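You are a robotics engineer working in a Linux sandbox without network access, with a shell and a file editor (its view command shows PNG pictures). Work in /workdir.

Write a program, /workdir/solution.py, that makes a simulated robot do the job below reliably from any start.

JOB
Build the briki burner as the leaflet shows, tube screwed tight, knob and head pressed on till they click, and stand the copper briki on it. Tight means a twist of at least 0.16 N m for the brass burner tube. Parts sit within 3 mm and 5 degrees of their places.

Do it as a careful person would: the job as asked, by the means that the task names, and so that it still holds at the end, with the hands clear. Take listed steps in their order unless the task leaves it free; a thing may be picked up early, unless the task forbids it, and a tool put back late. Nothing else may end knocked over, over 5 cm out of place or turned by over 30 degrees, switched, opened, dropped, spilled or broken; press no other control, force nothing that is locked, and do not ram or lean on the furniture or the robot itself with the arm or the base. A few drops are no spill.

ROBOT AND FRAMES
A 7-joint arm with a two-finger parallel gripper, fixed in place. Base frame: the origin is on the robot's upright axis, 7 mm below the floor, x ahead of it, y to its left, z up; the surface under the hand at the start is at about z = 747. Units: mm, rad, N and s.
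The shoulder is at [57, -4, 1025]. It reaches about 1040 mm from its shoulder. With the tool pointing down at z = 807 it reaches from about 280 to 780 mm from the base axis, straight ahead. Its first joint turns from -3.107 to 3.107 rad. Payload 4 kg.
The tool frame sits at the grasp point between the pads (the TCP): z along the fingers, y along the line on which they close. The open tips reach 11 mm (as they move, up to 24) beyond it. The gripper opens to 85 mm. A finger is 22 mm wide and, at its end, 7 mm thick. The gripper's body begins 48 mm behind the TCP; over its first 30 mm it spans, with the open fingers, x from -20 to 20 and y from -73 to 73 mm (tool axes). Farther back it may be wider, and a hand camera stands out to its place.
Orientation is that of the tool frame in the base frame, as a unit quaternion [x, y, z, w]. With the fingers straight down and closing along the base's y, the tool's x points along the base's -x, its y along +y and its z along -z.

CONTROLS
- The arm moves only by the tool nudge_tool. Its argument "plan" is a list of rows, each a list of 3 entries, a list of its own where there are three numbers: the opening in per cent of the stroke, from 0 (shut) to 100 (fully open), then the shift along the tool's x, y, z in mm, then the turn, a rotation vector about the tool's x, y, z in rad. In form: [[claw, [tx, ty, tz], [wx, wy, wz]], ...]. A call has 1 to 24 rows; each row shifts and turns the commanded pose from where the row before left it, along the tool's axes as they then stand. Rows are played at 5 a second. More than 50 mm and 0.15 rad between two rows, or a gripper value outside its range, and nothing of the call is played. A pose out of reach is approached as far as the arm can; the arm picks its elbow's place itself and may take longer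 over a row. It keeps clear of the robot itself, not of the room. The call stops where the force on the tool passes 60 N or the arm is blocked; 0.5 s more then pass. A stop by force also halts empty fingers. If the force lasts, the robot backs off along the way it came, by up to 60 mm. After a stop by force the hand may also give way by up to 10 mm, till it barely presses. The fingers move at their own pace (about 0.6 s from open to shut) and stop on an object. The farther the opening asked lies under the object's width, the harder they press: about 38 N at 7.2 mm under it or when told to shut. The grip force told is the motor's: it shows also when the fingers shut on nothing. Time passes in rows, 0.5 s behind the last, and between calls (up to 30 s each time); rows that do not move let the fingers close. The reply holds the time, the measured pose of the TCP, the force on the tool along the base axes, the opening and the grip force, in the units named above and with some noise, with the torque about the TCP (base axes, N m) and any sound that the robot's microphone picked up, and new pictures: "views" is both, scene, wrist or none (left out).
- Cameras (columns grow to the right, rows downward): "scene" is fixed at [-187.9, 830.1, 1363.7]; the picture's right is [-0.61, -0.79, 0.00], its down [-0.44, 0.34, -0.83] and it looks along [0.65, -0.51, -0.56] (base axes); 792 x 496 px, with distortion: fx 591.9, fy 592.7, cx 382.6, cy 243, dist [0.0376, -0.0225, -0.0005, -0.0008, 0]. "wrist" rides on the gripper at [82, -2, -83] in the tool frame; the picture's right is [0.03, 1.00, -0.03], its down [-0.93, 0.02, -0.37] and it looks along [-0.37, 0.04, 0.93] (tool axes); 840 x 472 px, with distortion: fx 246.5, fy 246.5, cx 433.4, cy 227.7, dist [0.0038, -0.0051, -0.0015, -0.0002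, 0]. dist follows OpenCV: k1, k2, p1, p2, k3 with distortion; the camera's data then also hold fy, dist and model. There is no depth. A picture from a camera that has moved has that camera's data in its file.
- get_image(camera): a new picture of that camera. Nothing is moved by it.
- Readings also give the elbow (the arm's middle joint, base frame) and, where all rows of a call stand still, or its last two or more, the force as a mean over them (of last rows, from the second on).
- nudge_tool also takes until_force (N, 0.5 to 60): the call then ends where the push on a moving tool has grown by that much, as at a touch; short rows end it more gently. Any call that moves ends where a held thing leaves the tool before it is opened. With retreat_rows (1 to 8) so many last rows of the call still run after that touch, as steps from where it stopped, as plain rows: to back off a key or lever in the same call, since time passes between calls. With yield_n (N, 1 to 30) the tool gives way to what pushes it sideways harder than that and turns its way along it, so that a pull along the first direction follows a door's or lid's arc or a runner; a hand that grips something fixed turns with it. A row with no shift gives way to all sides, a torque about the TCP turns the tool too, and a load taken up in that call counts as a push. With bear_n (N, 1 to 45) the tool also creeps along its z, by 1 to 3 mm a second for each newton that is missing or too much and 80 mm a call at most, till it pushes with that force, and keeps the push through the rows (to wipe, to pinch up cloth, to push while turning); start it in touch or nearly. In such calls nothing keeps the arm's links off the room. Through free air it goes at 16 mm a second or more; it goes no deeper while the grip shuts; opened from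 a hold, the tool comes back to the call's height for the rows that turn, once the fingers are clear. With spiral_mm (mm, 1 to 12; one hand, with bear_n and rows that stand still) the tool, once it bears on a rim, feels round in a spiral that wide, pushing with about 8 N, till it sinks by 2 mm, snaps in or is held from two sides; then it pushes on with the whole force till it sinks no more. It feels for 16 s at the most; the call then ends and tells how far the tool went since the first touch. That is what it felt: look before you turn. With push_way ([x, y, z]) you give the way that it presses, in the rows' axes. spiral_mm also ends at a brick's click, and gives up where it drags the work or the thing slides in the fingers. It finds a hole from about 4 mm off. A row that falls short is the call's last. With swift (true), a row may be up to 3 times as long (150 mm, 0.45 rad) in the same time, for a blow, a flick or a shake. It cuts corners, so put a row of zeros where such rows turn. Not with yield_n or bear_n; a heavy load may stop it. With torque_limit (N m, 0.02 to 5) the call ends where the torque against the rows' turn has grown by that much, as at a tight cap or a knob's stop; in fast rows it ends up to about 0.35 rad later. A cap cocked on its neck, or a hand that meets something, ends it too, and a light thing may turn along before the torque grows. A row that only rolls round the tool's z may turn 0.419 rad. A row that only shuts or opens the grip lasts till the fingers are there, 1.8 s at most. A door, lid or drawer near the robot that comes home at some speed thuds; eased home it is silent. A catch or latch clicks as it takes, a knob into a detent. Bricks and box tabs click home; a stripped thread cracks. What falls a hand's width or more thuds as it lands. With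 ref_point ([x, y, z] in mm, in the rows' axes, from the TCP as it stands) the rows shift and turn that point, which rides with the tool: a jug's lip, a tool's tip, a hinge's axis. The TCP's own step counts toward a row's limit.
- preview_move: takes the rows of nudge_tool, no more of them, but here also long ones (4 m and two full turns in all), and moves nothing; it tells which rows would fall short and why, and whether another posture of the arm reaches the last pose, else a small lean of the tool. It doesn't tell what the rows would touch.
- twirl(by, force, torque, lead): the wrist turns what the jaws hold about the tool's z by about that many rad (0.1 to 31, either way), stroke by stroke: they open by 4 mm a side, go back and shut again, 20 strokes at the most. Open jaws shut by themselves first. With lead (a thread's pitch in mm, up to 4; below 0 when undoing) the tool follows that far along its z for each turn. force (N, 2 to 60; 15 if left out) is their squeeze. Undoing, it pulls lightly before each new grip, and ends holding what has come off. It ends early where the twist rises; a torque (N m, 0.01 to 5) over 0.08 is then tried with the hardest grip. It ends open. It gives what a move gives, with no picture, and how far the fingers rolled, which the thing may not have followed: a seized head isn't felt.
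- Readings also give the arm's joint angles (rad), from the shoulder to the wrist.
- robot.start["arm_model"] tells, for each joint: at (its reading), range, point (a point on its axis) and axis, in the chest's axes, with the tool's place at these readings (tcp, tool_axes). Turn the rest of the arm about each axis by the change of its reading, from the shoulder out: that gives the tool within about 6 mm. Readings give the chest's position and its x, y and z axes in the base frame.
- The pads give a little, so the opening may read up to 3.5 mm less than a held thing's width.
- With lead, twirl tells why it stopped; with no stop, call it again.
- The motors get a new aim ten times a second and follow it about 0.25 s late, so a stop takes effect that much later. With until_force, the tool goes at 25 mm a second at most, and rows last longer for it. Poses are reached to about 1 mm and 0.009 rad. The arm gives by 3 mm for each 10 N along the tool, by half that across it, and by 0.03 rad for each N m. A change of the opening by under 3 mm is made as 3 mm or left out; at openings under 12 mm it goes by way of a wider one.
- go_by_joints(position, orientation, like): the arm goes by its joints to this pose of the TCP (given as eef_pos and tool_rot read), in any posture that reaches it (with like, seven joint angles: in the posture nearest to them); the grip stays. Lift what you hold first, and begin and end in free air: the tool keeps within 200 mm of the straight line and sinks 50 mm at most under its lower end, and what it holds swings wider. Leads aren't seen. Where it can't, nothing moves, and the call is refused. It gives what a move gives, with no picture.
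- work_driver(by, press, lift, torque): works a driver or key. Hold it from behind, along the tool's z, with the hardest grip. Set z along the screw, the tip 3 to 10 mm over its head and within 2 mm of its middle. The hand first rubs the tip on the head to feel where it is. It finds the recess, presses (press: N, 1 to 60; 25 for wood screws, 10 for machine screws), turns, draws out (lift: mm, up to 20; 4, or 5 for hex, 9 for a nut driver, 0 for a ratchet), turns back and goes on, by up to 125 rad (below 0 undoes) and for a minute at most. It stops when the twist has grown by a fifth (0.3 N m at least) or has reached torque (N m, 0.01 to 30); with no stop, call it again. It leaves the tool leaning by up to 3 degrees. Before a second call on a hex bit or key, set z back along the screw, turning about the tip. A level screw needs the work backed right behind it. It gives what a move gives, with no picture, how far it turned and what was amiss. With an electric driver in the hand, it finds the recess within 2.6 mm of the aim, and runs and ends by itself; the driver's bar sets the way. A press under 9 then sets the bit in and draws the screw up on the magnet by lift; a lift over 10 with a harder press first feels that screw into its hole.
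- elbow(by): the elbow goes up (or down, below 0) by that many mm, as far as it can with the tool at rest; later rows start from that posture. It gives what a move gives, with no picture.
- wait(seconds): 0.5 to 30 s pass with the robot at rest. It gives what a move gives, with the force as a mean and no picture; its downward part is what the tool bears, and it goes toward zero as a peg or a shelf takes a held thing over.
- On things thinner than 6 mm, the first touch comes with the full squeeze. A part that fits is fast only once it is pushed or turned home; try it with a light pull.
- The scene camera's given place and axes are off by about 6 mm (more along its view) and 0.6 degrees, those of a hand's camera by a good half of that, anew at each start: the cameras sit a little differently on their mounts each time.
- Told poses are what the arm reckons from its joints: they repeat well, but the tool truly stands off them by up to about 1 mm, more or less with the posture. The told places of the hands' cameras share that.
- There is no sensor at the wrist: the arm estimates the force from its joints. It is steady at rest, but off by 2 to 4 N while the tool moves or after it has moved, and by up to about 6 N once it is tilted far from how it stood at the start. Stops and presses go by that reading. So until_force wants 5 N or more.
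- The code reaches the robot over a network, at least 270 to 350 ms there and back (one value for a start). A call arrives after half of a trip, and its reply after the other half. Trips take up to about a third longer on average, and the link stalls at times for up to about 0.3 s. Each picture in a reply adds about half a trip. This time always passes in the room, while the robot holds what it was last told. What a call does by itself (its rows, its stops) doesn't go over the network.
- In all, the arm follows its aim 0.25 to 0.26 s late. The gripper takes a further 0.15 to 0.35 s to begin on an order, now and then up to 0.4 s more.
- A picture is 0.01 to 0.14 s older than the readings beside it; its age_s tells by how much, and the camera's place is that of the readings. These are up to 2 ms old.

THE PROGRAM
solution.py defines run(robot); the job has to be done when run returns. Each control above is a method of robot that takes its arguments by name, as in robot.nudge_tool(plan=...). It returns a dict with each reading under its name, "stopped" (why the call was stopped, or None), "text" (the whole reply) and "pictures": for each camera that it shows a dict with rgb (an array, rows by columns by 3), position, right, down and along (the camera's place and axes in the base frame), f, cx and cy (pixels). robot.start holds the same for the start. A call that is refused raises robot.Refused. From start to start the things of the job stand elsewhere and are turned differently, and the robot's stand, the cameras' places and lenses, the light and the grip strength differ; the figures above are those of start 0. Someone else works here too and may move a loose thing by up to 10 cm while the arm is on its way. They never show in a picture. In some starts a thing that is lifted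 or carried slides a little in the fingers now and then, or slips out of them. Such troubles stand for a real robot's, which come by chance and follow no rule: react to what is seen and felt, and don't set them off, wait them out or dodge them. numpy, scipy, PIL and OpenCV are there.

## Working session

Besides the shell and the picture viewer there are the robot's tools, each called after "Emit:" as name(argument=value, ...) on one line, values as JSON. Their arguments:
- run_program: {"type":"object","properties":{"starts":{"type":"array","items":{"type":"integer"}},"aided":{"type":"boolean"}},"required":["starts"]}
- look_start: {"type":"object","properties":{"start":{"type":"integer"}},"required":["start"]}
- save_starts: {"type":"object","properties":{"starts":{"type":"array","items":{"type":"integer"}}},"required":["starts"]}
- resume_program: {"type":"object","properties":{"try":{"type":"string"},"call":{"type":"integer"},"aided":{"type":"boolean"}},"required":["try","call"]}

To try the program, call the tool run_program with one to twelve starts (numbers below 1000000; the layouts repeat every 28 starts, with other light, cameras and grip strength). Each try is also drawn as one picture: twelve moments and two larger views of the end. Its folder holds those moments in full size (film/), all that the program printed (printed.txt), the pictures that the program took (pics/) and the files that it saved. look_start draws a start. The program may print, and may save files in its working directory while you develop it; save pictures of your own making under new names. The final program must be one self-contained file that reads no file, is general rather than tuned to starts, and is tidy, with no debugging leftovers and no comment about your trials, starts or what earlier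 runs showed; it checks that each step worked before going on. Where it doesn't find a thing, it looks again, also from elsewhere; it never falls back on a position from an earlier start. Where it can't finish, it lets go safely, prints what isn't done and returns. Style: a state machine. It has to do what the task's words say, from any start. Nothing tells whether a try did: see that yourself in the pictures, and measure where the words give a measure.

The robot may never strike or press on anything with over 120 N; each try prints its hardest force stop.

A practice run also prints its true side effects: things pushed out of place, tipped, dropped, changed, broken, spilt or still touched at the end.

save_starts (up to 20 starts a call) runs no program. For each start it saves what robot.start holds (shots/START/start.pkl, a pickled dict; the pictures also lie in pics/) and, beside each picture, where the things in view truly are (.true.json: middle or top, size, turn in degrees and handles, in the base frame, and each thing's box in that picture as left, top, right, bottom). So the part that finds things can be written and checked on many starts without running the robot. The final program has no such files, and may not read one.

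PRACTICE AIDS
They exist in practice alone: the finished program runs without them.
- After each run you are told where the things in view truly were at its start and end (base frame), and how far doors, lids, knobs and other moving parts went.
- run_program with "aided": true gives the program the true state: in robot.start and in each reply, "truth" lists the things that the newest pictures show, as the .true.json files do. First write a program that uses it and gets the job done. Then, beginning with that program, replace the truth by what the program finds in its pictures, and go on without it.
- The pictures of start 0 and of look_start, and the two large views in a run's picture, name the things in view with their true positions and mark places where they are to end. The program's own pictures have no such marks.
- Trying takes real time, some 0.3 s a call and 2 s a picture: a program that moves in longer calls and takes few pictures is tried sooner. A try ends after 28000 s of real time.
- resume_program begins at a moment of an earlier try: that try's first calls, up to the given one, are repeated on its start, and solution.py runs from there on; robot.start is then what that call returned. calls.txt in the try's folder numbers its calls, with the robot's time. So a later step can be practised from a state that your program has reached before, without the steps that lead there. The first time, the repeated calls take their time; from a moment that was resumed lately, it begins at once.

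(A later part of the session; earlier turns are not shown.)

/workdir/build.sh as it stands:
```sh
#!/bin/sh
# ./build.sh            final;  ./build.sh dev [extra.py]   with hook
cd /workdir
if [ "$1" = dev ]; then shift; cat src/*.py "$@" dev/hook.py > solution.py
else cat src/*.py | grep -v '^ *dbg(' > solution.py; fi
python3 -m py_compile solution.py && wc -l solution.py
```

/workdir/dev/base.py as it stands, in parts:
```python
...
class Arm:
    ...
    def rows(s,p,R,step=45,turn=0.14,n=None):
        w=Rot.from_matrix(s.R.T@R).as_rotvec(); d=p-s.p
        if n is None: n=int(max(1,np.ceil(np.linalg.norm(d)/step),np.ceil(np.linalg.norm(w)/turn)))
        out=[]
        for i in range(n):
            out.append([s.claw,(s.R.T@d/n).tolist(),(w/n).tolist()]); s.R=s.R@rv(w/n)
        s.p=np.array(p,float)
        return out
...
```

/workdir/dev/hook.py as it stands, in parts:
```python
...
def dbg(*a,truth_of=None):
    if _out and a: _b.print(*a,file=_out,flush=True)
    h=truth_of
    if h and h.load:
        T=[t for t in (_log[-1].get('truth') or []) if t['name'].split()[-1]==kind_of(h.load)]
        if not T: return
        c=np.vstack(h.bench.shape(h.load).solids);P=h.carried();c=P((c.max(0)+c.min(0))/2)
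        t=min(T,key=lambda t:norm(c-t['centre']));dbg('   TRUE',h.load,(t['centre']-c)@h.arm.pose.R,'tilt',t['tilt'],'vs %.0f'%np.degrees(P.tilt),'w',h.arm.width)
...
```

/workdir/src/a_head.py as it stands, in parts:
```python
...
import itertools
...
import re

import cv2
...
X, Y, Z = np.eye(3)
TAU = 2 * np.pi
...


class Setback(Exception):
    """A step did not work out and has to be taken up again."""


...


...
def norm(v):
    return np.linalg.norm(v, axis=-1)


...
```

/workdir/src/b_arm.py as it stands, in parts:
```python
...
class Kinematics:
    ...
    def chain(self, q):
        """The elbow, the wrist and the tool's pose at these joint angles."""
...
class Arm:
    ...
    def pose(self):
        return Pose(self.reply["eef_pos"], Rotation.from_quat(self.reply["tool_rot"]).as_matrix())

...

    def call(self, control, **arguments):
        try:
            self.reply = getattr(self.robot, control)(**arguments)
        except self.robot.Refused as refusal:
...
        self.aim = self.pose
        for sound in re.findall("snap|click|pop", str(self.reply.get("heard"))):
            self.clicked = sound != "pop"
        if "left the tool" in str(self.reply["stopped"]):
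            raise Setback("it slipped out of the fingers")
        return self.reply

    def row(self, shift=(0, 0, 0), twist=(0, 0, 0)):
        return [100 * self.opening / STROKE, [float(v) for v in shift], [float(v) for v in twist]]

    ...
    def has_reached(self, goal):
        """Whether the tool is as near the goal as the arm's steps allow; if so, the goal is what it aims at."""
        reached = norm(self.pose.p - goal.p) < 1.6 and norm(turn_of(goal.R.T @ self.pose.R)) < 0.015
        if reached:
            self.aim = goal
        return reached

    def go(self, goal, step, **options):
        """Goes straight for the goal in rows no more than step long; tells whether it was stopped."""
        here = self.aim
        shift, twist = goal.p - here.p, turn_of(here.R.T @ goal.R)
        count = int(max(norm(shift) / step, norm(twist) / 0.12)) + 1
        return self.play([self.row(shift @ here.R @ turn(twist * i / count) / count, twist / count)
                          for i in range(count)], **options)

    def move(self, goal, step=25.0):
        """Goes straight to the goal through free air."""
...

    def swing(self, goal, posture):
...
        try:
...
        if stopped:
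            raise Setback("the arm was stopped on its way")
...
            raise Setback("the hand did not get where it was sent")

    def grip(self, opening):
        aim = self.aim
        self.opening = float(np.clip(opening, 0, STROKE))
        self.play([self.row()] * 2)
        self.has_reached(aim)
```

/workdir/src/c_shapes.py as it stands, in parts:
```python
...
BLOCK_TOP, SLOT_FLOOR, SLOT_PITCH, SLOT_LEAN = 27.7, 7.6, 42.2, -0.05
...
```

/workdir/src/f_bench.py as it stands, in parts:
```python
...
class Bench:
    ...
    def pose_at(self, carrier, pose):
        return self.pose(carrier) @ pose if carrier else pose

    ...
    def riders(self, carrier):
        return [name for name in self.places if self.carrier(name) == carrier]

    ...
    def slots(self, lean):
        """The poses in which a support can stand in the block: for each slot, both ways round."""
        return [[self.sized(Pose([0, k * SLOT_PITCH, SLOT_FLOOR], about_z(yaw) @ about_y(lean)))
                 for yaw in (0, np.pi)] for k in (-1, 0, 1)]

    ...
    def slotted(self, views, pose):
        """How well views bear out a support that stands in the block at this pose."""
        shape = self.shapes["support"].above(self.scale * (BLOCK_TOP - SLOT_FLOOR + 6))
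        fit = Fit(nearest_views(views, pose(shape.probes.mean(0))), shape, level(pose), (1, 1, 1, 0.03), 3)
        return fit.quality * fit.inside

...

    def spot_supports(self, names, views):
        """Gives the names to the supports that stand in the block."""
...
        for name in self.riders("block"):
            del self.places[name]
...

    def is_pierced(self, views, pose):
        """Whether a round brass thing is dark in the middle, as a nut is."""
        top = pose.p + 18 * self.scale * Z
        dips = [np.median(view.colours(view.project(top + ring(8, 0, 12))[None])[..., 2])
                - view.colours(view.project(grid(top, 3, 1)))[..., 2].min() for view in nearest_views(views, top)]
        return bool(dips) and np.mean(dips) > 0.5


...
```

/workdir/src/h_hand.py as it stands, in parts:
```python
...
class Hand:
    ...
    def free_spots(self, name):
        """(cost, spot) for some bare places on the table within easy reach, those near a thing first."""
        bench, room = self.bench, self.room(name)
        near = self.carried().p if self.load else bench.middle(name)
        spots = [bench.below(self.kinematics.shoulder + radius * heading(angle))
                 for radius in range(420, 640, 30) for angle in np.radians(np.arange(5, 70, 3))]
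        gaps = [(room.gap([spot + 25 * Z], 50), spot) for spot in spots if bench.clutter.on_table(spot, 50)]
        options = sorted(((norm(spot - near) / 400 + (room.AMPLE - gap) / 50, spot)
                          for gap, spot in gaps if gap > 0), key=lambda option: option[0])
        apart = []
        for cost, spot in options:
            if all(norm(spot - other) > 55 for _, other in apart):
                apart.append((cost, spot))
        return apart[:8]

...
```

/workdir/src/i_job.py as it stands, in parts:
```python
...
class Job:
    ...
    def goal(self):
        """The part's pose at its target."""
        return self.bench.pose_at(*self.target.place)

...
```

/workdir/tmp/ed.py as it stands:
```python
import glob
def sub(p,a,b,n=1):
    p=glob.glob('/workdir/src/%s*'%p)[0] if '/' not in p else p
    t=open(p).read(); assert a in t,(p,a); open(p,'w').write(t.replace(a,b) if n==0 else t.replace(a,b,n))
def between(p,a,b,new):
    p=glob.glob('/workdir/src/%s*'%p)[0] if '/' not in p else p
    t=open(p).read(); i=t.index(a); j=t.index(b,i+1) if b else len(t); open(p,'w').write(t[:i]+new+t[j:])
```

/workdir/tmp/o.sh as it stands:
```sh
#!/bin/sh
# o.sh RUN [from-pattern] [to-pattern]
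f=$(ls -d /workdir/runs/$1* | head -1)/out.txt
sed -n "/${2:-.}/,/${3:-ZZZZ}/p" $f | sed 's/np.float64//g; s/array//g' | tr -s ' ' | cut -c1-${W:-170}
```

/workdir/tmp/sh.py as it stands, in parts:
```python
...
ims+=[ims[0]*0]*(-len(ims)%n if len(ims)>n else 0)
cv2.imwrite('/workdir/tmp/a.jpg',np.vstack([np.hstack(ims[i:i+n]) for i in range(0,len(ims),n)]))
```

```bash
cd /workdir && cat > tmp/e.py <<'EOF'
import sys; sys.path.insert(0,'/workdir/tmp')
from ed import *
between('b_','    def swing(self','    def grip(self','''    def swing(self, goal, posture):
        """Goes to the goal by the joints; where the arm finds no way so, it traces the same way in rows."""
        try:
            self.reply = self.robot.go_by_joints(position=goal.p.tolist(), like=posture.tolist(),
                                                 orientation=Rotation.from_matrix(goal.R).as_quat().tolist())
        except self.robot.Refused:
            for q in np.linspace(self.joints, posture, int(abs(posture - self.joints).max() / 0.4) + 2)[1:-1]:
                self.move(self.kinematics.chain(q)[2])
            self.move(goal)
        self.take_in(self.reply)
        if self.reply["stopped"]:
            raise Setback("the arm was stopped on its way")
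        self.has_reached(goal)

''')
between('b_','    def call(self','    def row(self','''    def take_in(self, reply):
        self.reply = reply
        self.aim = self.pose
        for sound in re.findall("snap|click|pop", str(reply.get("heard"))):
            self.clicked = sound != "pop"
        if "left the tool" in str(reply["stopped"]):
            raise Setback("it slipped out of the fingers")
        return reply

    def call(self, control, **arguments):
        try:
            return self.take_in(getattr(self.robot, control)(**arguments))
        except self.robot.Refused as refusal:
            raise Refusal(f"{control} was refused: {refusal}") from None

''')
between('b_','    def swing(self','    def grip(self','''    def swing(self, goal, posture):
        """Goes to the goal by the joints; where the arm finds no way so, it traces the same way in rows."""
        try:
            stopped = self.call("go_by_joints", position=goal.p.tolist(), like=posture.tolist(),
                                orientation=Rotation.from_matrix(goal.R).as_quat().tolist())["stopped"]
        except Refusal:
            way = np.linspace(self.joints, posture, int(abs(posture - self.joints).max() / 0.4) + 2)[1:-1]
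            stopped = any(self.go(pose, 25) for pose in [*(self.kinematics.chain(q)[2] for q in way), goal])
        if stopped:
            raise Setback("the arm was stopped on its way")
        if not self.has_reached(goal) and norm(self.pose.p - goal.p) > 10:
            raise Setback("the hand did not get where it was sent")

''')
between('b_','    def take_in(self','    def row(self','''    def call(self, control, **arguments):
        try:
            self.reply = getattr(self.robot, control)(**arguments)
        except self.robot.Refused as refusal:
            raise Refusal(f"{control} was refused: {refusal}") from None
        self.aim = self.pose
        for sound in re.findall("snap|click|pop", str(self.reply.get("heard"))):
            self.clicked = sound != "pop"
        if "left the tool" in str(self.reply["stopped"]):
            raise Setback("it slipped out of the fingers")
        return self.reply

''')
sub('a_','''has to be taken up again."""
''','''has to be taken up again."""


class Refusal(Setback):
    """The robot would not make a move."""
''')
between('f_','    def spot_supports(self','    def is_pierced','''    def spot_supports(self, names, views):
        """Gives the names to the supports that stand in the block."""
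        found = [max(((self.slotted(views, self.pose_at("block", pose)), pose) for pose in ways), key=first)
                 for ways in self.slots(SLOT_LEAN)]
        dbg('slots', np.array([score for score, _ in found]))
        for name in self.riders("block"):
            del self.places[name]
        places = [("block", pose) for score, pose in sorted(found, key=first, reverse=True) if score > 0.4]
        self.places.update(zip([name for name in names if name not in self.places], places))

''')
sub('a_','''TAU = 2 * np.pi
''','''TAU = 2 * np.pi
first = operator.itemgetter(0)
''')
sub('a_','import re\n','import operator\nimport re\n')
EOF
python3 tmp/e.py; grep -n "first" src/*.py | cut -c1-170
```

```text
src/a_head.py:25:first = operator.itemgetter(0)
src/b_arm.py:57:    def legs(self, first, last):
src/b_arm.py:60:            way = np.linspace(first, last, 2 * count + 1)
src/b_arm.py:122:        for first in range(0, len(rows), 24):
src/b_arm.py:123:            if self.call("nudge_tool", plan=rows[first:first + 24], **options)["stopped"]:
src/c_shapes.py:132:# The ways in which things can rest on the table, the usual one first.
src/f_bench.py:167:        found = [max(((self.slotted(views, self.pose_at("block", pose)), pose) for pose in ways), key=first)
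src/f_bench.py:172:        places = [("block", pose) for score, pose in sorted(found, key=first, reverse=True) if score > 0.4]
src/g_grasp.py:21:    """The ways to take a part that stands at pose, the best first."""
src/h_hand.py:56:        def nearest_first(postures):
src/h_hand.py:62:        posture = nearest_first(kinematics.postures(goal))[0]
src/h_hand.py:69:            first = nearest_first(kinematics.postures(start))[0]
src/h_hand.py:71:            way = np.linspace(first, last, int(abs((last - first) * [6, 6, 3, 4, 3, 3, 1]).max() / 0.15) + 2)
src/h_hand.py:84:        """(cost, spot) for some bare places on the table within easy reach, those near a thing first."""
src/i_job.py:3:# Where each part's foot ends up in the tank's frame, and how much higher it first meets its seat.
src/i_job.py:20:    """Works out how to take one part and where to put it. Targets come as (cost, target), the cheapest first."""
```

```bash
cd /workdir && sed -i 's/^first = operator.itemgetter(0)/by_rating = operator.itemgetter(0)/' src/a_head.py && sed -i 's/key=first/key=by_rating/' src/f_bench.py && sed -i 's/key=lambda option: option\[0\]/key=by_rating/' src/*.py && ./build.sh dev
```

```text
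1826 solution.py
```

Emit:
run_program(starts=[28,33,30], aided=true)

```text
start 28: the program ran to its end; ended at 574 s after 248 calls; force stops 0; side effects: none; picture: runs/021_start28/film.png
truly, at the start (base frame, mm): blue burner tank middle [469.0, 463.0, 785.0], turned -52.0 degrees; steel wind shield middle [198.0, 496.0, 756.0], turned -61.0 degrees; black pot support middle [535.0, 336.0, 804.0], turned -27.0 degrees; black pot support middle [554.0, 374.0, 804.0], turned -27.0 degrees; black pot support middle [574.0, 412.0, 804.0], turned -27.0 degrees; copper briki middle [317.0, 340.0, 803.0], turned -100.0 degrees; black valve knob middle [252.0, 387.0, 757.0], turned -21.0 degrees; brass burner tube middle [349.0, 538.0, 760.0], turned 141.0 degrees; brass burner head middle [387.0, 581.0, 757.0], turned 62.0 degrees; small parts block middle [570.0, 366.0, 761.0], turned -27.0 degrees; green coffee pack middle [465.0, -264.0, 766.0], turned -37.0 degrees
truly, at the end (base frame, mm): blue burner tank middle [469.0, 463.0, 785.0], turned -57.0 degrees; steel wind shield middle [468.0, 462.0, 865.0], turned -90.0 degrees; black pot support middle [430.0, 483.0, 844.0], turned 153.0 degrees; black pot support middle [504.0, 486.0, 844.0], turned 33.0 degrees; black pot support middle [470.0, 420.0, 844.0], turned -87.0 degrees; copper briki middle [505.0, 438.0, 948.0], turned -35.0 degrees; black valve knob middle [425.0, 435.0, 809.0], turned -120.0 degrees; brass burner tube middle [469.0, 463.0, 842.0], turned 44.0 degrees; brass burner head middle [469.0, 463.0, 870.0], turned 23.0 degrees; small parts block middle [570.0, 366.0, 761.0], turned -27.0 degrees

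start 33: the program ran to its end; ended at 651 s after 288 calls; force stops 0; side effects: none; picture: runs/021_start33/film.png
truly, at the start (base frame, mm): blue burner tank middle [540.0, 313.0, 771.0], turned 125.0 degrees; steel wind shield middle [445.0, 518.0, 743.0], turned 157.0 degrees; black pot support middle [623.0, 81.0, 788.0], turned -35.0 degrees; black pot support middle [646.0, 114.0, 788.0], turned -35.0 degrees; black pot support middle [669.0, 147.0, 788.0], turned -35.0 degrees; copper briki middle [740.0, 259.0, 787.0], turned -98.0 degrees; black valve knob middle [460.0, 146.0, 745.0], turned 56.0 degrees; brass burner tube middle [560.0, 153.0, 748.0], turned 48.0 degrees; brass burner head middle [436.0, 234.0, 745.0], turned 136.0 degrees; small parts block middle [660.0, 105.0, 748.0], turned -35.0 degrees
truly, at the end (base frame, mm): blue burner tank middle [539.0, 313.0, 771.0], turned 120.0 degrees; steel wind shield middle [539.0, 312.0, 846.0], turned 172.0 degrees; black pot support middle [539.0, 353.0, 826.0], turned 89.0 degrees; black pot support middle [505.0, 292.0, 826.0], turned -150.0 degrees; black pot support middle [574.0, 292.0, 826.0], turned -30.0 degrees; copper briki middle [538.0, 352.0, 923.0], turned 91.0 degrees; black valve knob middle [581.0, 337.0, 793.0], turned 73.0 degrees; brass burner tube middle [539.0, 313.0, 824.0], turned -88.0 degrees; brass burner head middle [539.0, 313.0, 850.0], turned 150.0 degrees; kitchen roll middle [361.0, 380.0, 850.0], turned -2.0 degrees; small parts block middle [658.0, 105.0, 748.0], turned -35.0 degrees; briki burner leaflet middle [839.0, 441.0, 868.0], turned -39.0 degrees

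start 30: the program ran to its end; ended at 618 s after 253 calls; force stops 0; side effects: none; picture: runs/021_start30/film.png
truly, at the start (base frame, mm): blue burner tank middle [579.0, 355.0, 775.0], turned -37.0 degrees; steel wind shield middle [407.0, 479.0, 748.0], turned 59.0 degrees; black pot support middle [554.0, 181.0, 791.0], turned -59.0 degrees; black pot support middle [587.0, 201.0, 791.0], turned -59.0 degrees; black pot support middle [620.0, 220.0, 791.0], turned -59.0 degrees; copper briki middle [730.0, 119.0, 790.0], turned -145.0 degrees; black valve knob middle [671.0, 412.0, 750.0], turned 73.0 degrees; brass burner tube middle [479.0, 280.0, 752.0], turned -141.0 degrees; brass burner head middle [537.0, 74.0, 750.0], turned -81.0 degrees; tumbler middle [350.0, 334.0, 786.0], turned 144.0 degrees; brass thumb nut middle [191.0, 541.0, 750.0], turned -85.0 degrees; blue trough lid middle [371.0, 574.0, 755.0], turned 40.0 degrees
truly, at the end (base frame, mm): blue burner tank middle [580.0, 356.0, 775.0], turned -37.0 degrees; steel wind shield middle [580.0, 356.0, 846.0], turned 142.0 degrees; black pot support middle [595.0, 320.0, 827.0], turned -67.0 degrees; black pot support middle [603.0, 386.0, 827.0], turned 53.0 degrees; black pot support middle [541.0, 360.0, 827.0], turned 173.0 degrees; copper briki middle [595.0, 319.0, 921.0], turned -66.0 degrees; black valve knob middle [552.0, 319.0, 796.0], turned 67.0 degrees; small parts block middle [594.0, 187.0, 753.0], turned -59.0 degrees; briki burner leaflet middle [777.0, 557.0, 877.0], turned -47.0 degrees; tumbler middle [350.0, 334.0, 786.0], turned 144.0 degrees
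```

View /workdir/runs/021_start28/film.png

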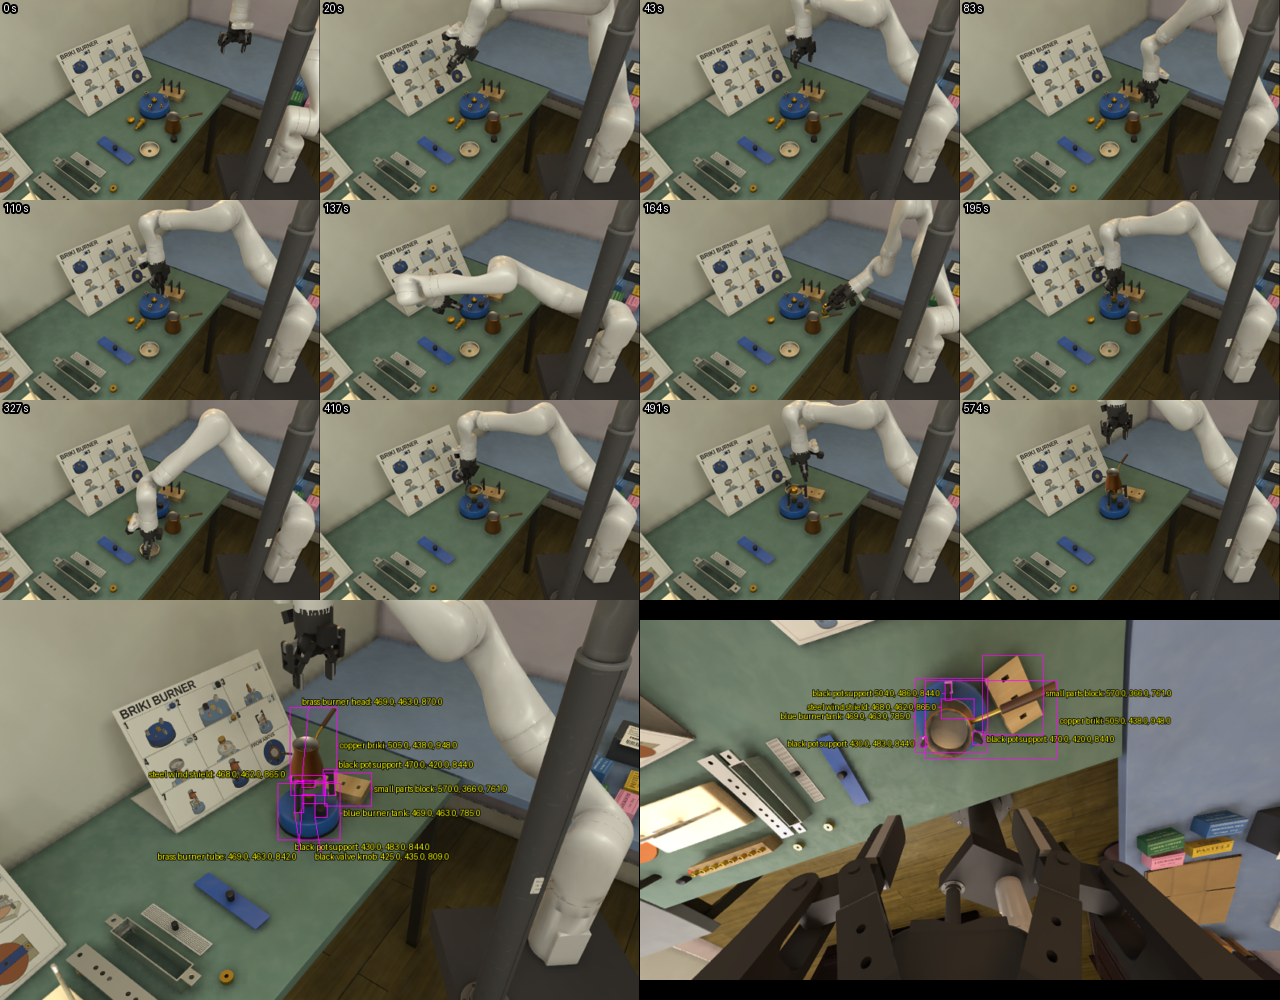

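```bash
cd /workdir && grep -H -E "PRINT|REFUSED" runs/021_*/out.txt | cut -c1-200; ls runs/021_start28; cat runs/021_start28/printed.txt; grep -v -E "swing<|go<move|STATE" runs/021_start28/out.txt | sed 's/np.float64//g; s/array//g' | tr -s ' ' | cut -c1-170 | sed -n 14,400p
```

```text
runs/021_start28/out.txt:PRINT The burner is built and the briki stands on it.
runs/021_start30/out.txt:PRINT tube: it slipped out of the fingers
runs/021_start30/out.txt:PRINT The burner is built and the briki stands on it.
runs/021_start33/out.txt:PRINT knob: the table was not felt where it was seen
runs/021_start33/out.txt:  REFUSED go_by_joints it found no way there; nothing moved
runs/021_start33/out.txt:  REFUSED go_by_joints it found no way there; nothing moved
runs/021_start33/out.txt:PRINT shield: the tank is no longer where it was seen
runs/021_start33/out.txt:  REFUSED go_by_joints it found no way there; nothing moved
runs/021_start33/out.txt:PRINT The burner is built and the briki stands on it.
calls.txt
film
film.png
log.pkl
out.txt
pics
printed.txt
solution.py
grasp 1.01 ('0.13', ([1.21, 0.69, 0. , 1.88, 0.23, 0.6 , 1.22]))
 #21 grip<approach t83 [437.6, 294.9, 810.8] F [0.4, 1.3, 0.1] w 45.6 q3 0.02
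sight knob [ 1.12 -0.42 0. 0. ] q 0.84 in 0.90 shown 1.00
sight knob [0.3 0.11 0. 0. ] q 0.74 in 0.87 shown 1.00
 #26 go<feel<pick {'until_force': 10} t101 [250.8, 388.4, 775.5] F [-0.5, -0.5, -1.4] w 45.6 q3 0.01
 #27 grip<pick t102 [250.8, 388.4, 775.9] F [-0.5, -0.3, -1.2] w 27.6 q3 0.01
 TRUE knob [ 0.77 -0.64 -0.23] tilt 0 vs 0 w 27.2
tank [ 0.37 -0.46 0. -0. ] q 1.00 n 140 shown 0.71
 TRUE knob [ 0.02 -0.12 -0.14] tilt 0 vs 0 w 27.2
tank [-0.03 -0.22 0. 0. ] q 0.91 n 149 shown 0.55
 #33 go<feel<lower {'until_force': 7.0} t116 [430.4, 431.9, 839.5] F [0.1, -1.1, -0.5] w 27.2 q3 0.01
 | stopped in row 8: the force on the tool changed by as much as was asked; the commanded pose now lies on the row's line, as far along as the tool got
height 12.2 entry 13.2
 TRUE knob [ 0.37 0.02 -0.38] tilt 0 vs 0 w 27.2
 #34 bear<lower {'bear_n': 12, 'spiral_mm': 3} t120 [429.8, 432.2, 827.6] F [1.0, 0.2, -0.1] w 27.2 q3 0.01
 | the tool went since the first touch: [-0.7, 0.0, -11.9]
 | heard: snap
 | stopped in row 8: it sank and bears again, or is held from two sides; the commanded pose is now the measured one
height 0.3
 TRUE knob [-0.08 -0.15 -0.22] tilt 0 vs 0 w 27.2
 #35 creep<push<lower t121 [429.6, 432.4, 827.6] F [1.5, -0.5, -9.9] w 27.2 q3 0.01
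 #36 grip<release t124 [429.4, 432.5, 827.6] F [0.7, -0.3, -1.3] w 33.2 q3 0.01
seated knob [0.4 1.37 2.75 0. ] q 0.80 in 0.81 shown 1.00
check [0.4 1.37 2.75] True
grasp inf None
grasp 2.35 ('0.92', ([ 1.42, 1.34, 0. , 0.67, 0.67, 1.6 , -2.24]))
 #39 grip<approach t129 [430.1, 432.9, 878.0] F [1.2, -0.5, -0.7] w 39.2 q3 0.00
sight tube [ 0.53 -0.95 0. 0. ] q 0.79 in 0.97 shown 1.00
sight tube [-0.48 -0.07 0. -0. ] q 0.79 in 0.98 shown 1.00
 #45 go<feel<pick {'until_force': 10} t145 [337.4, 546.7, 773.2] F [-0.7, -0.8, -1.3] w 39.2 q3 0.03
 #46 grip<pick t146 [337.4, 546.6, 773.2] F [-0.4, -1.1, -1.4] w 22.4 q3 0.03
 #54 go<feel<lower {'until_force': 7.0} t164 [424.7, 299.4, 791.0] F [1.1, 0.4, -1.1] w 22.4 q3 -0.08
 | stopped in row 8: the force on the tool changed by as much as was asked; the commanded pose now lies on the row's line, as far along as the tool got
height 0.4 entry 0.0
 TRUE tube [ 0.22 0.16 -0.46] tilt 2 vs 0 w 22.4
 #55 grip<release t166 [424.6, 299.4, 791.0] F [1.0, 0.8, -1.2] w 27.2 q3 -0.08
grasp 0.20 ('0.00', ([ 0.72, 0.72, 0. , 1.72, -0. , 0.71, 0.24]))
 #57 grip<approach t169 [424.3, 298.9, 840.6] F [0.0, 0.4, -2.0] w 39.2 q3 -0.07
sight tube [-0.17 -1.08 0. 0. ] q 0.76 in 0.98 shown 1.00
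sight tube [0.21 0.14 0. 0. ] q 0.72 in 0.98 shown 1.00
 #62 go<feel<pick {'until_force': 10} t181 [422.3, 313.9, 793.4] F [-1.3, 0.8, 0.5] w 39.2 q3 -0.03
 #63 grip<pick t183 [422.2, 313.7, 794.4] F [-1.4, -0.1, 0.7] w 22.4 q3 -0.03
 TRUE tube [ 0.56 0.51 -0.8 ] tilt 0 vs 0 w 22.4
tank [-0.45 0.52 0. -0. ] q 1.00 n 121 shown 0.90
 TRUE tube [ 1.06 -0.76 -0.4 ] tilt 0 vs 0 w 22.4
tank [-0.01 0.01 0. 0. ] q 1.00 n 130 shown 0.83
 #69 go<feel<lower {'until_force': 7.0} t195 [468.4, 462.1, 864.7] F [-1.2, 0.9, -0.7] w 22.4 q3 -0.01
 | stopped in row 10: the force on the tool changed by as much as was asked; the commanded pose now lies on the row's line, as far along as the tool got
height 6.2 entry 12.3
 TRUE tube [ 1.01 -0.08 -0.2 ] tilt 0 vs 0 w 22.4
 #70 bear<screw {'bear_n': 10} t197 [468.4, 462.0, 864.6] F [-3.4, -2.0, 9.1] w 22.4 q3 -0.01
 #71 screw {'by': 20, 'force': 20, 'torque': 0.25, 'lead': 1.5} t258 [469.4, 463.0, 862.3] F [1.4, 1.1, -0.2] w 34.4 q3 0.59
 | fingers rolled: 15.882
 | strokes: 6
 #72 screw {'by': 20, 'force': 20, 'torque': 0.25, 'lead': 1.5} t309 [468.5, 462.7, 860.9] F [1.4, -0.7, -0.9] w 34.4 q3 -0.19
 | fingers rolled: 6.789
 | strokes: 5
 | stopped: the twist at the wrist rose to the torque asked for
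seated tube [-0.04 0.17 0.79 0. ] q 0.72 in 0.86 shown 1.00
check [-0.04 0.17 0.79] True
grasp 0.01 ('0.00', ([ 1.3 , 0.83, 0. , 1.6 , -0. , 0.71, 0.01]))
 #74 grip<approach t313 [469.1, 462.3, 910.7] F [0.0, -1.9, -2.3] w 85.3 q3 -0.20
sight shield [ 0.72 -1.2 0. 0. ] q 0.92 in 0.87 shown 1.00
sight shield [ 0.21 -0.53 0. 0. ] q 0.81 in 0.80 shown 1.00
 #80 go<feel<pick {'until_force': 10} t325 [199.1, 494.4, 762.2] F [-0.4, 1.1, -1.7] w 85.3 q3 -0.24
 #81 grip<pick t327 [198.9, 494.5, 762.9] F [0.0, 0.6, -2.4] w 82.0 q3 -0.23
 TRUE shield [1.23 0.06 0.14] tilt 0 vs 0 w 81.2
tank [ 2.3 -2.89 0. -0.03] q 0.92 n 63 shown 0.44
 #87 go<feel<lower {'until_force': 7.0} t338 [470.6, 458.7, 889.0] F [-0.7, 1.2, -1.4] w 81.2 q3 0.00
 | stopped in row 8: the force on the tool changed by as much as was asked; the commanded pose now lies on the row's line, as far along as the tool got
height 15.6 entry 14.8
 TRUE shield [1.05 0.24 0.54] tilt 0 vs 0 w 81.2
 #88 bear<lower {'bear_n': 12, 'spiral_mm': 3} t344 [466.9, 460.5, 872.6] F [-0.6, 0.4, -1.0] w 81.2 q3 -0.01
 | the tool went since the first touch: [-3.5, 1.7, -16.2]
 | stopped in row 8: it sank and bears again, or is held from two sides; the commanded pose is now the measured one
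height -0.8
 TRUE shield [ 0.98 -0.06 0.15] tilt 0 vs 0 w 81.2
 #89 grip<release t345 [467.0, 460.5, 872.6] F [-0.4, -0.1, -1.1] w 85.3 q3 -0.01
seated shield [-2.24 2.97 0.5 0. ] q 0.96 in 0.74 shown 1.00
check [-2.24 2.97 0.5 ] False
grasp 0.03 ('0.00', ([ 1.06, 1.12, 0. , 0.86, -0. , 1.17, 0.51]))
 #91 grip<approach t349 [467.2, 461.3, 922.7] F [0.3, -0.3, -3.0] w 54.5 q3 -0.01
sight head [ 0.49 -0.79 0. 0. ] q 0.94 in 0.90 shown 1.00
sight head [ 0.17 -0.56 0. 0. ] q 0.94 in 0.90 shown 1.00
 #96 go<feel<pick {'until_force': 10} t359 [388.2, 580.1, 775.5] F [1.2, 0.8, -1.6] w 54.5 q3 -0.02
 #97 grip<pick t361 [388.1, 580.1, 775.9] F [1.0, 0.5, -1.1] w 36.0 q3 -0.02
 TRUE head [ 0.35 -0.4 0.77] tilt 0 vs 0 w 36.0
tank [-0.09 -0.05 0. 0. ] q 0.75 n 73 shown 0.54
 #103 go<feel<lower {'until_force': 7.0} t372 [471.5, 459.5, 901.8] F [-0.4, 1.0, -0.3] w 36.0 q3 0.01
 | stopped in row 8: the force on the tool changed by as much as was asked; the commanded pose now lies on the row's line, as far along as the tool got
height 12.5 entry 12.0
 TRUE head [ 1.08 0.04 -0.03] tilt 0 vs 0 w 36.0
 #104 bear<lower {'bear_n': 12, 'spiral_mm': 3} t377 [468.4, 462.7, 888.9] F [1.8, -0.8, -1.3] w 36.0 q3 0.01
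 | the tool went since the first touch: [-3.1, 2.9, -12.9]
 | heard: snap
 | stopped in row 8: it sank and bears again, or is held from two sides; the commanded pose is now the measured one
height -0.4
 TRUE head [0.91 0.33 0.07] tilt 0 vs 0 w 36.0
 #105 grip<release t379 [468.4, 462.7, 888.9] F [2.2, -0.5, -1.5] w 42.8 q3 0.01
seated head [-2.43 2.11 -2.05 0. ] q 0.79 in 0.88 shown 1.00
check [-2.43 2.11 -2.05] True
grasp 0.96 ('0.13', ([ 0.72, 0.87, 0. , 1.17, 0.19, 1.04, -1.28]))
 #107 grip<approach t383 [468.9, 463.0, 938.9] F [0.5, -1.3, -0.4] w 24.8 q3 0.01
sight block [ 0.6 -0.36 0. -0. ] q 0.99 in 0.97 shown 0.71
sight block [-0.62 -0.19 0. -0. ] q 1.00 in 0.97 shown 0.58
 #111 go<feel<pick {'until_force': 10} t394 [562.7, 369.8, 849.3] F [0.0, 0.4, -1.7] w 24.8 q3 0.03
 #112 grip<pick t396 [562.7, 369.7, 849.5] F [-0.1, 0.4, -1.4] w 6.4 q3 0.03
 TRUE support 1 [-0.15 -0.22 3.37] tilt 0 vs 0 w 6.4
tank [-1.47 2.42 0. -0.04] q 0.72 n 50 shown 0.54
 TRUE support 1 [-0.63 0.56 4.74] tilt 0 vs 0 w 6.4
tank [-0.19 -0.19 0. -0. ] q 1.00 n 23 shown 0.21
 #118 go<feel<lower {'until_force': 7.0} t410 [515.5, 492.4, 894.5] F [-0.4, -1.6, 0.4] w 6.4 q3 -0.02
 | stopped in row 15: the force on the tool changed by as much as was asked; the commanded pose now lies on the row's line, as far along as the tool got
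height 4.4 entry 25.7
 TRUE support 1 [-0.41 -0.05 4.36] tilt 0 vs 0 w 6.4
 #119 grip<release t412 [515.5, 492.5, 894.5] F [-0.4, -1.5, 0.3] w 12.0 q3 -0.02
seated support 1 [ 0.31 0.07 -0.28 0. ] q 0.98 in 0.98 shown 1.00
check [ 0.31 0.07 -0.28] False
grasp 0.83 ('0.13', ([ 0.69, 0.78, 0. , 1.36, 0.21, 0.94, -1.28]))
 #121 grip<approach t416 [515.4, 492.1, 944.1] F [1.4, -2.2, -1.5] w 24.8 q3 -0.02
sight block [0.59 0.28 0. 0. ] q 1.00 in 0.98 shown 0.84
sight block [-0.37 -0.44 0. -0. ] q 1.00 in 0.97 shown 0.74
 #125 go<feel<pick {'until_force': 10} t426 [543.4, 331.3, 850.4] F [0.4, -0.3, -0.3] w 24.8 q3 0.01
 #126 grip<pick t428 [543.4, 331.3, 850.3] F [0.7, -0.2, -0.4] w 6.4 q3 0.01
 TRUE support 2 [-0.49 0.15 -0.76] tilt 0 vs 0 w 6.4
tank [-0.67 0.78 0. -0.02] q 1.00 n 39 shown 0.45
 TRUE support 2 [-0.02 -0.72 -1.09] tilt 0 vs 0 w 6.4
tank [ 0.39 0.46 0. -0. ] q 1.00 n 21 shown 0.19
 #132 go<feel<lower {'until_force': 7.0} t448 [419.1, 488.5, 890.0] F [-0.8, -0.1, -0.6] w 6.4 q3 -0.05
 | stopped in row 16: the force on the tool changed by as much as was asked; the commanded pose now lies on the row's line, as far along as the tool got
height -0.8 entry 25.7
 TRUE support 2 [-0.41 0.08 -0.98] tilt 0 vs 0 w 6.4
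 #133 grip<release t450 [419.3, 488.4, 890.0] F [-0.5, -0.1, -0.6] w 12.0 q3 -0.05
seated support 2 [-0.03 0.57 0.99 0. ] q 0.94 in 0.98 shown 1.00
check [-0.03 0.57 0.99] False
grasp 0.87 ('0.13', ([ 0.74, 0.97, 0. , 0.96, 0.18, 1.16, -1.28]))
 #135 grip<approach t454 [419.9, 488.0, 939.6] F [1.4, 0.5, -1.6] w 24.8 q3 -0.05
sight block [ 0.1 0.09 0. -0. ] q 1.00 in 0.98 shown 0.95
sight block [-0.42 0.09 0. 0. ] q 1.00 in 0.98 shown 0.87
 #139 go<feel<pick {'until_force': 10} t470 [582.5, 407.7, 850.1] F [0.5, -0.1, 1.1] w 24.8 q3 0.04
 #140 grip<pick t472 [582.6, 407.8, 850.2] F [0.5, -0.2, 1.2] w 6.4 q3 0.04
 TRUE support 3 [-0.47 0.01 -1.09] tilt 0 vs 0 w 6.4
tank [ 0.03 -0.12 0. -0. ] q 1.00 n 33 shown 0.38
 TRUE support 3 [ 0.11 0.2 -0.39] tilt 0 vs 0 w 6.4
tank [-0.6 0.06 0. 0. ] q 1.00 n 21 shown 0.19
 #145 go<feel<lower {'until_force': 7.0} t484 [471.0, 405.8, 915.7] F [1.3, 0.1, -0.2] w 6.4 q3 0.04
 | stopped in row 8: the force on the tool changed by as much as was asked; the commanded pose now lies on the row's line, as far along as the tool got
height 25.0 entry 25.7
 TRUE support 3 [-0.08 0.45 -1.14] tilt 0 vs 0 w 6.4
 #146 bear<lower {'bear_n': 12, 'spiral_mm': 3} t488 [471.8, 406.9, 889.7] F [-0.1, 0.1, 0.1] w 6.4 q3 0.04
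 | the tool went since the first touch: [0.3, 0.9, -25.8]
 | stopped in row 8: it sank and bears again, or is held from two sides; the commanded pose is now the measured one
height -1.0
 TRUE support 3 [-0.1 0.36 -1.18] tilt 0 vs 0 w 6.4
 #147 grip<release t490 [471.9, 407.0, 889.7] F [0.1, 0.2, 0.1] w 12.0 q3 0.04
seated support 3 [0.03 0.37 2.45 0. ] q 0.96 in 0.98 shown 0.85
check [0.03 0.37 2.45] False
grasp 0.33 ('0.00', ([ 0.97, 0.63, 0. , 1.74, -0. , 0.77, -1.34]))
 #149 grip<approach t494 [472.0, 407.1, 939.4] F [-1.7, -0.5, -1.9] w 84.8 q3 0.05
sight briki [ 0.2 -0.97 0. -0.1 ] q 0.68 in 0.98 shown 0.87
sight briki [-0.46 -0.14 0. -0.01] q 0.73 in 0.98 shown 0.74
 #153 go<feel<pick {'until_force': 10} t505 [324.6, 382.9, 828.6] F [-0.6, -0.1, 0.6] w 84.8 q3 0.02
 #154 grip<pick t507 [324.4, 382.7, 829.8] F [1.1, -0.6, -0.5] w 61.6 q3 0.02
 TRUE briki [42. 1.98 0.47] tilt 0 vs 0 w 61.6
tank [ 0.53 -0.24 0. -0. ] q 1.00 n 13 shown 0.13
drum [ 0.29 -0.19 0. 0. ] q 0.97 n 91 in 0.81
 #160 go<feel<lower {'until_force': 7.0} t520 [469.0, 462.3, 975.4] F [-0.8, -2.1, -4.0] w 61.6 q3 -0.04
 | stopped in row 8: the force on the tool changed by as much as was asked; the commanded pose now lies on the row's line, as far along as the tool got
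height -0.5 entry 0.0
 TRUE briki [41.64 1.87 -0.56] tilt 0 vs 0 w 61.6
 #161 grip<release t522 [469.0, 462.7, 975.4] F [-1.3, -2.0, -2.4] w 70.0 q3 -0.04
seated briki [2.44 0.5 0. 0.1 ] q 0.63 in 0.97 shown 0.76
check [2.44 0.5 0. ] False
grasp 0.33 ('0.00', ([ 0.85, 0.81, 0. , 0.85, -0. , 1.48, -0.17]))
 #163 grip<approach t525 [468.9, 462.4, 1025.3] F [-0.7, -1.0, -3.9] w 84.0 q3 -0.04
sight briki [ 0.43 0.29 0. -0.03] q 0.56 in 0.96 shown 0.86
sight briki [-0.4 -0.2 0. 0.12] q 0.56 in 0.96 shown 0.75
 #167 go<feel<pick {'until_force': 10} t534 [470.7, 463.2, 975.3] F [0.6, 0.0, -1.2] w 84.0 q3 -0.08
 #168 grip<pick t536 [472.1, 463.4, 981.1] F [1.6, 1.4, 5.7] w 60.1 q3 -0.07
 TRUE briki [33.44 -0.62 5.19] tilt 9 vs 0 w 60.1
tank [ 0.4 0.17 0. -0. ] q 1.00 n 13 shown 0.13
drum [0.13 0.01 0. 0. ] q 0.88 n 90 in 0.75
 #174 go<feel<lower {'until_force': 7.0} t544 [469.5, 463.4, 981.9] F [1.1, -0.7, -3.4] w 60.1 q3 -0.04
 | stopped in row 8: the force on the tool changed by as much as was asked; the commanded pose now lies on the row's line, as far along as the tool got
height 0.8 entry 0.0
 TRUE briki [34.24 0.49 5.1 ] tilt 9 vs 0 w 60.1
 #175 grip<release t546 [469.2, 462.9, 981.8] F [0.1, 0.3, -2.5] w 70.4 q3 -0.04
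seated briki [1. 3.78 0. 0.11] q 0.58 in 0.98 shown 0.78
check [1. 3.78 0. ] False
grasp 0.34 ('0.00', ([ 0.85, 0.82, 0. , 0.84, -0. , 1.48, -0.17]))
 #177 grip<approach t550 [469.4, 462.6, 1031.5] F [0.3, 1.1, -1.2] w 84.4 q3 -0.04
sight briki [ 0.1 0.16 0. -0.01] q 0.59 in 0.96 shown 0.91
sight briki [-0.14 -0.32 0. -0.04] q 0.57 in 0.97 shown 0.75
 #181 go<feel<pick {'until_force': 10} t558 [468.9, 465.8, 975.2] F [1.0, 0.5, -1.0] w 84.4 q3 -0.05
 #182 grip<pick t560 [469.0, 465.4, 976.6] F [0.0, 0.8, 0.5] w 62.0 q3 -0.06
 TRUE briki [39.87 2.23 0.96] tilt 1 vs 0 w 62.0
tank [ 0.56 0.02 0. -0. ] q 1.00 n 12 shown 0.12
drum [ 0.3 -0.07 0. 0. ] q 0.91 n 91 in 0.79
 #187 go<feel<lower {'until_force': 7.0} t568 [468.1, 462.2, 976.6] F [-0.4, -0.8, -2.1] w 62.0 q3 -0.04
 | stopped in row 8: the force on the tool changed by as much as was asked; the commanded pose now lies on the row's line, as far along as the tool got
height 0.0 entry 0.0
 TRUE briki [39.92 2.46 1.14] tilt 1 vs 0 w 62.0
 #188 grip<release t569 [468.1, 462.1, 976.7] F [-0.5, -1.2, -0.5] w 70.0 q3 -0.04
seated briki [1.19 0.47 0. 0.09] q 0.55 in 0.96 shown 0.75
check [1.19 0.47 0. ] False
PRINT The burner is built and the briki stands on it.
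```

```bash
cd /workdir && W=190 tmp/o.sh 021_start33 "STATE measure" "STATE take_stock" | grep -v swing; echo ----; W=190 tmp/o.sh 021_start30 "STATE pick tube" "STATE find" | head -24; echo; grep -h -A4 " screw " runs/021_*/out.txt | tr -s ' ' | grep -v -E "STATE|go<move" | cut -c1-160; grep -h -E "briki" runs/021_start3*/out.txt | grep -v STATE | tr -s ' ' | cut -c1-160;  grep -h "spot briki" runs/021_start28/out.txt
```

```text
STATE measure knob
spot drum (([540.37, 316.8 , 734.17]), (0.49560666539386344))
 #8 go<move<travel t28 [496.9, 288.4, 980.0] F [1.0, -2.9, 1.7] w 85.0 q3 0.01
 #10 go<move<travel t36 [492.7, 307.2, 931.2] F [1.0, -1.9, -0.6] w 85.0 q3 -0.04
 #12 go<move<travel t40 [560.6, 304.2, 911.3] F [0.2, -0.9, 0.7] w 85.0 q3 -0.01
 #15 go<move<travel t57 [534.1, 355.2, 906.9] F [0.0, -2.1, 1.1] w 85.0 q3 0.04
calib 5 [1. 0.94 1. 1. 1. ] [ 1.56 1.32 -0.26] [-3.44 5.95 -3.15] [539.77 312.16 735.19] 0.9509203852327757
 #16 grip<touch_table<measure t60 [534.0, 355.1, 906.8] F [0.3, -1.6, 1.0] w 0.0 q3 0.04
 #17 go<move<travel t62 [534.3, 354.8, 939.7] F [-0.4, -1.1, -1.2] w 0.0 q3 0.04
 #19 go<move<travel t67 [454.3, 143.4, 778.6] F [-0.4, -1.6, 1.1] w 0.0 q3 0.01
 #20 go<feel<touch_table {'until_force': 6} t69 [454.8, 143.5, 778.4] F [-0.7, -1.6, 0.9] w 0.0 q3 0.01
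 | stopped in row 3: the force on the tool changed by as much as was asked; the commanded pose now lies on the row's line, as far along as the tool got
PRINT knob: the table was not felt where it was seen
STATE recover knob
 #21 go<move<rise t70 [454.6, 143.1, 828.2] F [0.9, -1.0, -2.7] w 0.0 q3 0.02
STATE survey knob
 #22 go<move<survey t74 [453.5, 143.8, 1065.6] F [-0.2, -1.9, -0.4] w 0.0 q3 0.04
STATE measure knob
spot drum (([539.56, 312.03, 736.04]), (0.5541909799861697))
 #29 go<move<travel t96 [157.1, 457.7, 1093.3] F [0.2, -2.2, -0.9] w 0.0 q3 -0.03
 #31 go<move<travel t101 [496.0, 283.2, 973.0] F [0.1, -2.9, 2.8] w 0.0 q3 -0.02
calib 5 [1. 1. 1. 1. 1.] [2.09 1.09 0. ] [-4.34 4.26 -0.83] [539.95 312.07 734.86] 0.9506133173520813
 #36 grip<touch_table<measure t127 [537.8, 323.7, 942.7] F [0.1, -1.4, -0.3] w 0.0 q3 0.02
 #38 go<move<travel t132 [461.6, 122.6, 778.3] F [-0.5, -1.1, 2.2] w 0.0 q3 0.02
 #39 go<feel<touch_table {'until_force': 6} t135 [461.9, 122.4, 759.4] F [0.1, -0.9, 2.2] w 0.0 q3 0.03
 | stopped in row 9: the force on the tool changed by as much as was asked; the commanded pose now lies on the row's line, as far along as the tool got
 #40 go<move<rise t137 [461.2, 122.8, 799.7] F [0.1, -1.4, -0.2] w 0.0 q3 0.04
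calib 5 [1. 1. 1. 1. 1.] [ 2.04 1.38 -0.27] [-3.68 4.65 -1.56] [539.92 312.04 735.36] 0.9499691425889054
STATE take_stock knob
----
STATE pick tube
 #38 go<move<pick t123 [469.6, 266.9, 808.2] F [-3.5, -2.4, -1.0] w 37.5 q3 0.04
 #39 go<feel<pick {'until_force': 10} t126 [469.2, 266.4, 773.3] F [-1.7, 0.3, -2.0] w 37.5 q3 0.12
 #40 grip<pick t128 [468.9, 266.1, 773.1] F [-1.1, -0.3, -1.8] w 20.0 q3 0.12
 #41 go<move<rise t129 [469.2, 265.7, 818.5] F [-1.0, -1.6, -0.9] w 0.0 q3 0.01
 | stopped in row 4: the held thing left the tool; the commanded pose is now the measured one
PRINT tube: it slipped out of the fingers
STATE recover tube
 #42 go<move<rise t131 [469.1, 266.0, 869.0] F [-0.9, -0.5, -1.8] w 0.0 q3 -0.03
STATE find tube
STATE pick tube
 #47 go<move<pick t149 [461.6, 269.1, 807.4] F [-1.7, -0.2, -1.0] w 36.8 q3 -0.02
 #48 go<feel<pick {'until_force': 10} t152 [460.9, 268.9, 772.7] F [-1.0, -0.8, -1.0] w 36.8 q3 0.05
 #49 grip<pick t154 [461.0, 268.8, 773.1] F [-1.1, -0.5, -0.7] w 20.0 q3 0.05
 #50 go<move<rise t155 [461.4, 268.8, 818.0] F [-2.2, -1.1, -3.4] w 20.0 q3 -0.04
STATE carry tube
 #51 go<move<travel t157 [461.7, 268.1, 938.8] F [-1.8, -1.4, -0.8] w 20.0 q3 0.15
 #52 swing<travel<carry t163 [675.8, 99.2, 938.9] F [-2.1, 0.2, -4.1] w 20.0 q3 0.04
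 #53 swing<travel<carry t169 [466.5, 230.8, 937.6] F [-0.8, -2.8, -2.6] w 20.0 q3 -0.03
 #54 go<move<travel t170 [466.4, 230.3, 900.4] F [-3.6, -2.9, -0.8] w 20.0 q3 -0.03
STATE lower tube
 #55 go<move<lower t172 [467.0, 230.5, 800.9] F [-2.9, -2.7, 0.7] w 20.0 q3 -0.03
 #56 go<move<lower t173 [466.7, 230.7, 794.4] F [-3.1, -3.0, -1.9] w 20.0 q3 -0.03
 #57 go<feel<lower {'until_force': 7.0} t175 [467.0, 231.1, 781.2] F [-3.0, -4.3, -0.9] w 20.0 q3 -0.04

 #70 bear<screw {'bear_n': 10} t197 [468.4, 462.0, 864.6] F [-3.4, -2.0, 9.1] w 22.4 q3 -0.01
 #71 screw {'by': 20, 'force': 20, 'torque': 0.25, 'lead': 1.5} t258 [469.4, 463.0, 862.3] F [1.4, 1.1, -0.2] w 34.4 q3 0.59
 | fingers rolled: 15.882
 | strokes: 6
 #72 screw {'by': 20, 'force': 20, 'torque': 0.25, 'lead': 1.5} t309 [468.5, 462.7, 860.9] F [1.4, -0.7, -0.9] w 34.4 q3 -0.19
 | fingers rolled: 6.789
 | strokes: 5
 | stopped: the twist at the wrist rose to the torque asked for
--
 #82 bear<screw {'bear_n': 10} t231 [580.2, 356.2, 868.2] F [-3.7, -4.6, 9.0] w 12.5 q3 -0.02
 #83 screw {'by': 20, 'force': 20, 'torque': 0.25, 'lead': 1.5} t292 [579.1, 355.9, 866.2] F [-2.6, -0.8, -1.1] w 19.2 q3 0.57
 | fingers rolled: 15.708
 | strokes: 6
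 #84 screw {'by': 20, 'force': 20, 'torque': 0.25, 'lead': 1.5} t344 [579.3, 355.9, 865.3] F [-1.2, 0.0, 0.0] w 19.2 q3 0.45
 | fingers rolled: 8.727
 | strokes: 5
 | stopped: it turns too hard, or the strokes slip, at about 0.20 N m
--
 #86 grip<screw t348 [579.7, 356.3, 915.1] F [-1.0, 0.9, -1.5] w 37.2 q3 0.46
 #87 swing<travel<screw t356 [579.2, 355.7, 893.7] F [-1.6, 0.2, -2.3] w 37.2 q3 -0.03
 #88 go<feel<screw {'until_force': 10} t360 [578.9, 355.4, 844.2] F [-2.6, -1.0, -0.3] w 37.2 q3 -0.03
 #89 grip<screw t362 [578.7, 355.8, 844.6] F [-2.5, -0.9, 0.0] w 20.0 q3 -0.03
--
 #91 screw {'by': 20, 'force': 20, 'torque': 0.25, 'lead': 1.5} t375 [578.6, 355.8, 844.6] F [-1.0, -0.2, -0.5] w 30.0 q3 0.01
 | fingers rolled: 0.017
 | strokes: 2
 | stopped: the twist at the wrist rose to the torque asked for
--
 #114 bear<screw {'bear_n': 10} t297 [538.9, 312.1, 847.4] F [-3.5, -4.2, 8.8] w 20.7 q3 -0.07
 #115 screw {'by': 20, 'force': 20, 'torque': 0.25, 'lead': 1.5} t360 [540.0, 312.3, 844.7] F [-0.8, -1.7, -0.8] w 31.6 q3 0.69
 | fingers rolled: 15.882
 | strokes: 6
 #116 screw {'by': 20, 'force': 20, 'torque': 0.25, 'lead': 1.5} t412 [539.0, 312.2, 843.0] F [0.0, -1.3, -0.1] w 32.0 q3 0.43
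 | fingers rolled: 8.762
 | strokes: 5
 | stopped: the twist at the wrist rose to the torque asked for
spot briki [([761.0, 142.0, 740.0], 0, 0.68), ([761.0, 142.0, 740.0], 0, 0.45)]
sight briki [ 0.87 -0.06 0. -0.02] q 0.83 in 0.96 shown 0.89
sight briki [ 0.15 -0.2 0. -0.01] q 0.77 in 0.97 shown 0.75
 TRUE briki [0.2 0.59 0.57] tilt 0 vs 0 w 55.2
 TRUE briki [-0.59 0.87 -0.64] tilt 1 vs 0 w 55.2
seated briki [0.33 0.71 0. 0.04] q 0.74 in 0.98 shown 0.72
PRINT The burner is built and the briki stands on it.
spot briki [([746.0, 299.0, 735.0], 0, 0.67), ([746.0, 299.0, 735.0], 0, 0.44)]
sight briki [ 0.11 0.1 0. -0. ] q 0.71 in 0.96 shown 0.97
sight briki [-0.32 0.26 0. 0.01] q 0.59 in 0.94 shown 0.91
 TRUE briki [-2.18 0.67 1.1 ] tilt 1 vs 1 w 57.3
 TRUE briki [-2.12 0.74 0.53] tilt 1 vs 1 w 57.3
seated briki [-0.32 -2. 0. 0.04] q 0.55 in 0.96 shown 0.94
PRINT The burner is built and the briki stands on it.
spot briki [([325.0, 384.0, 747.0], 0, 0.56), ([325.0, 384.0, 747.0], 0, 0.45)]
```

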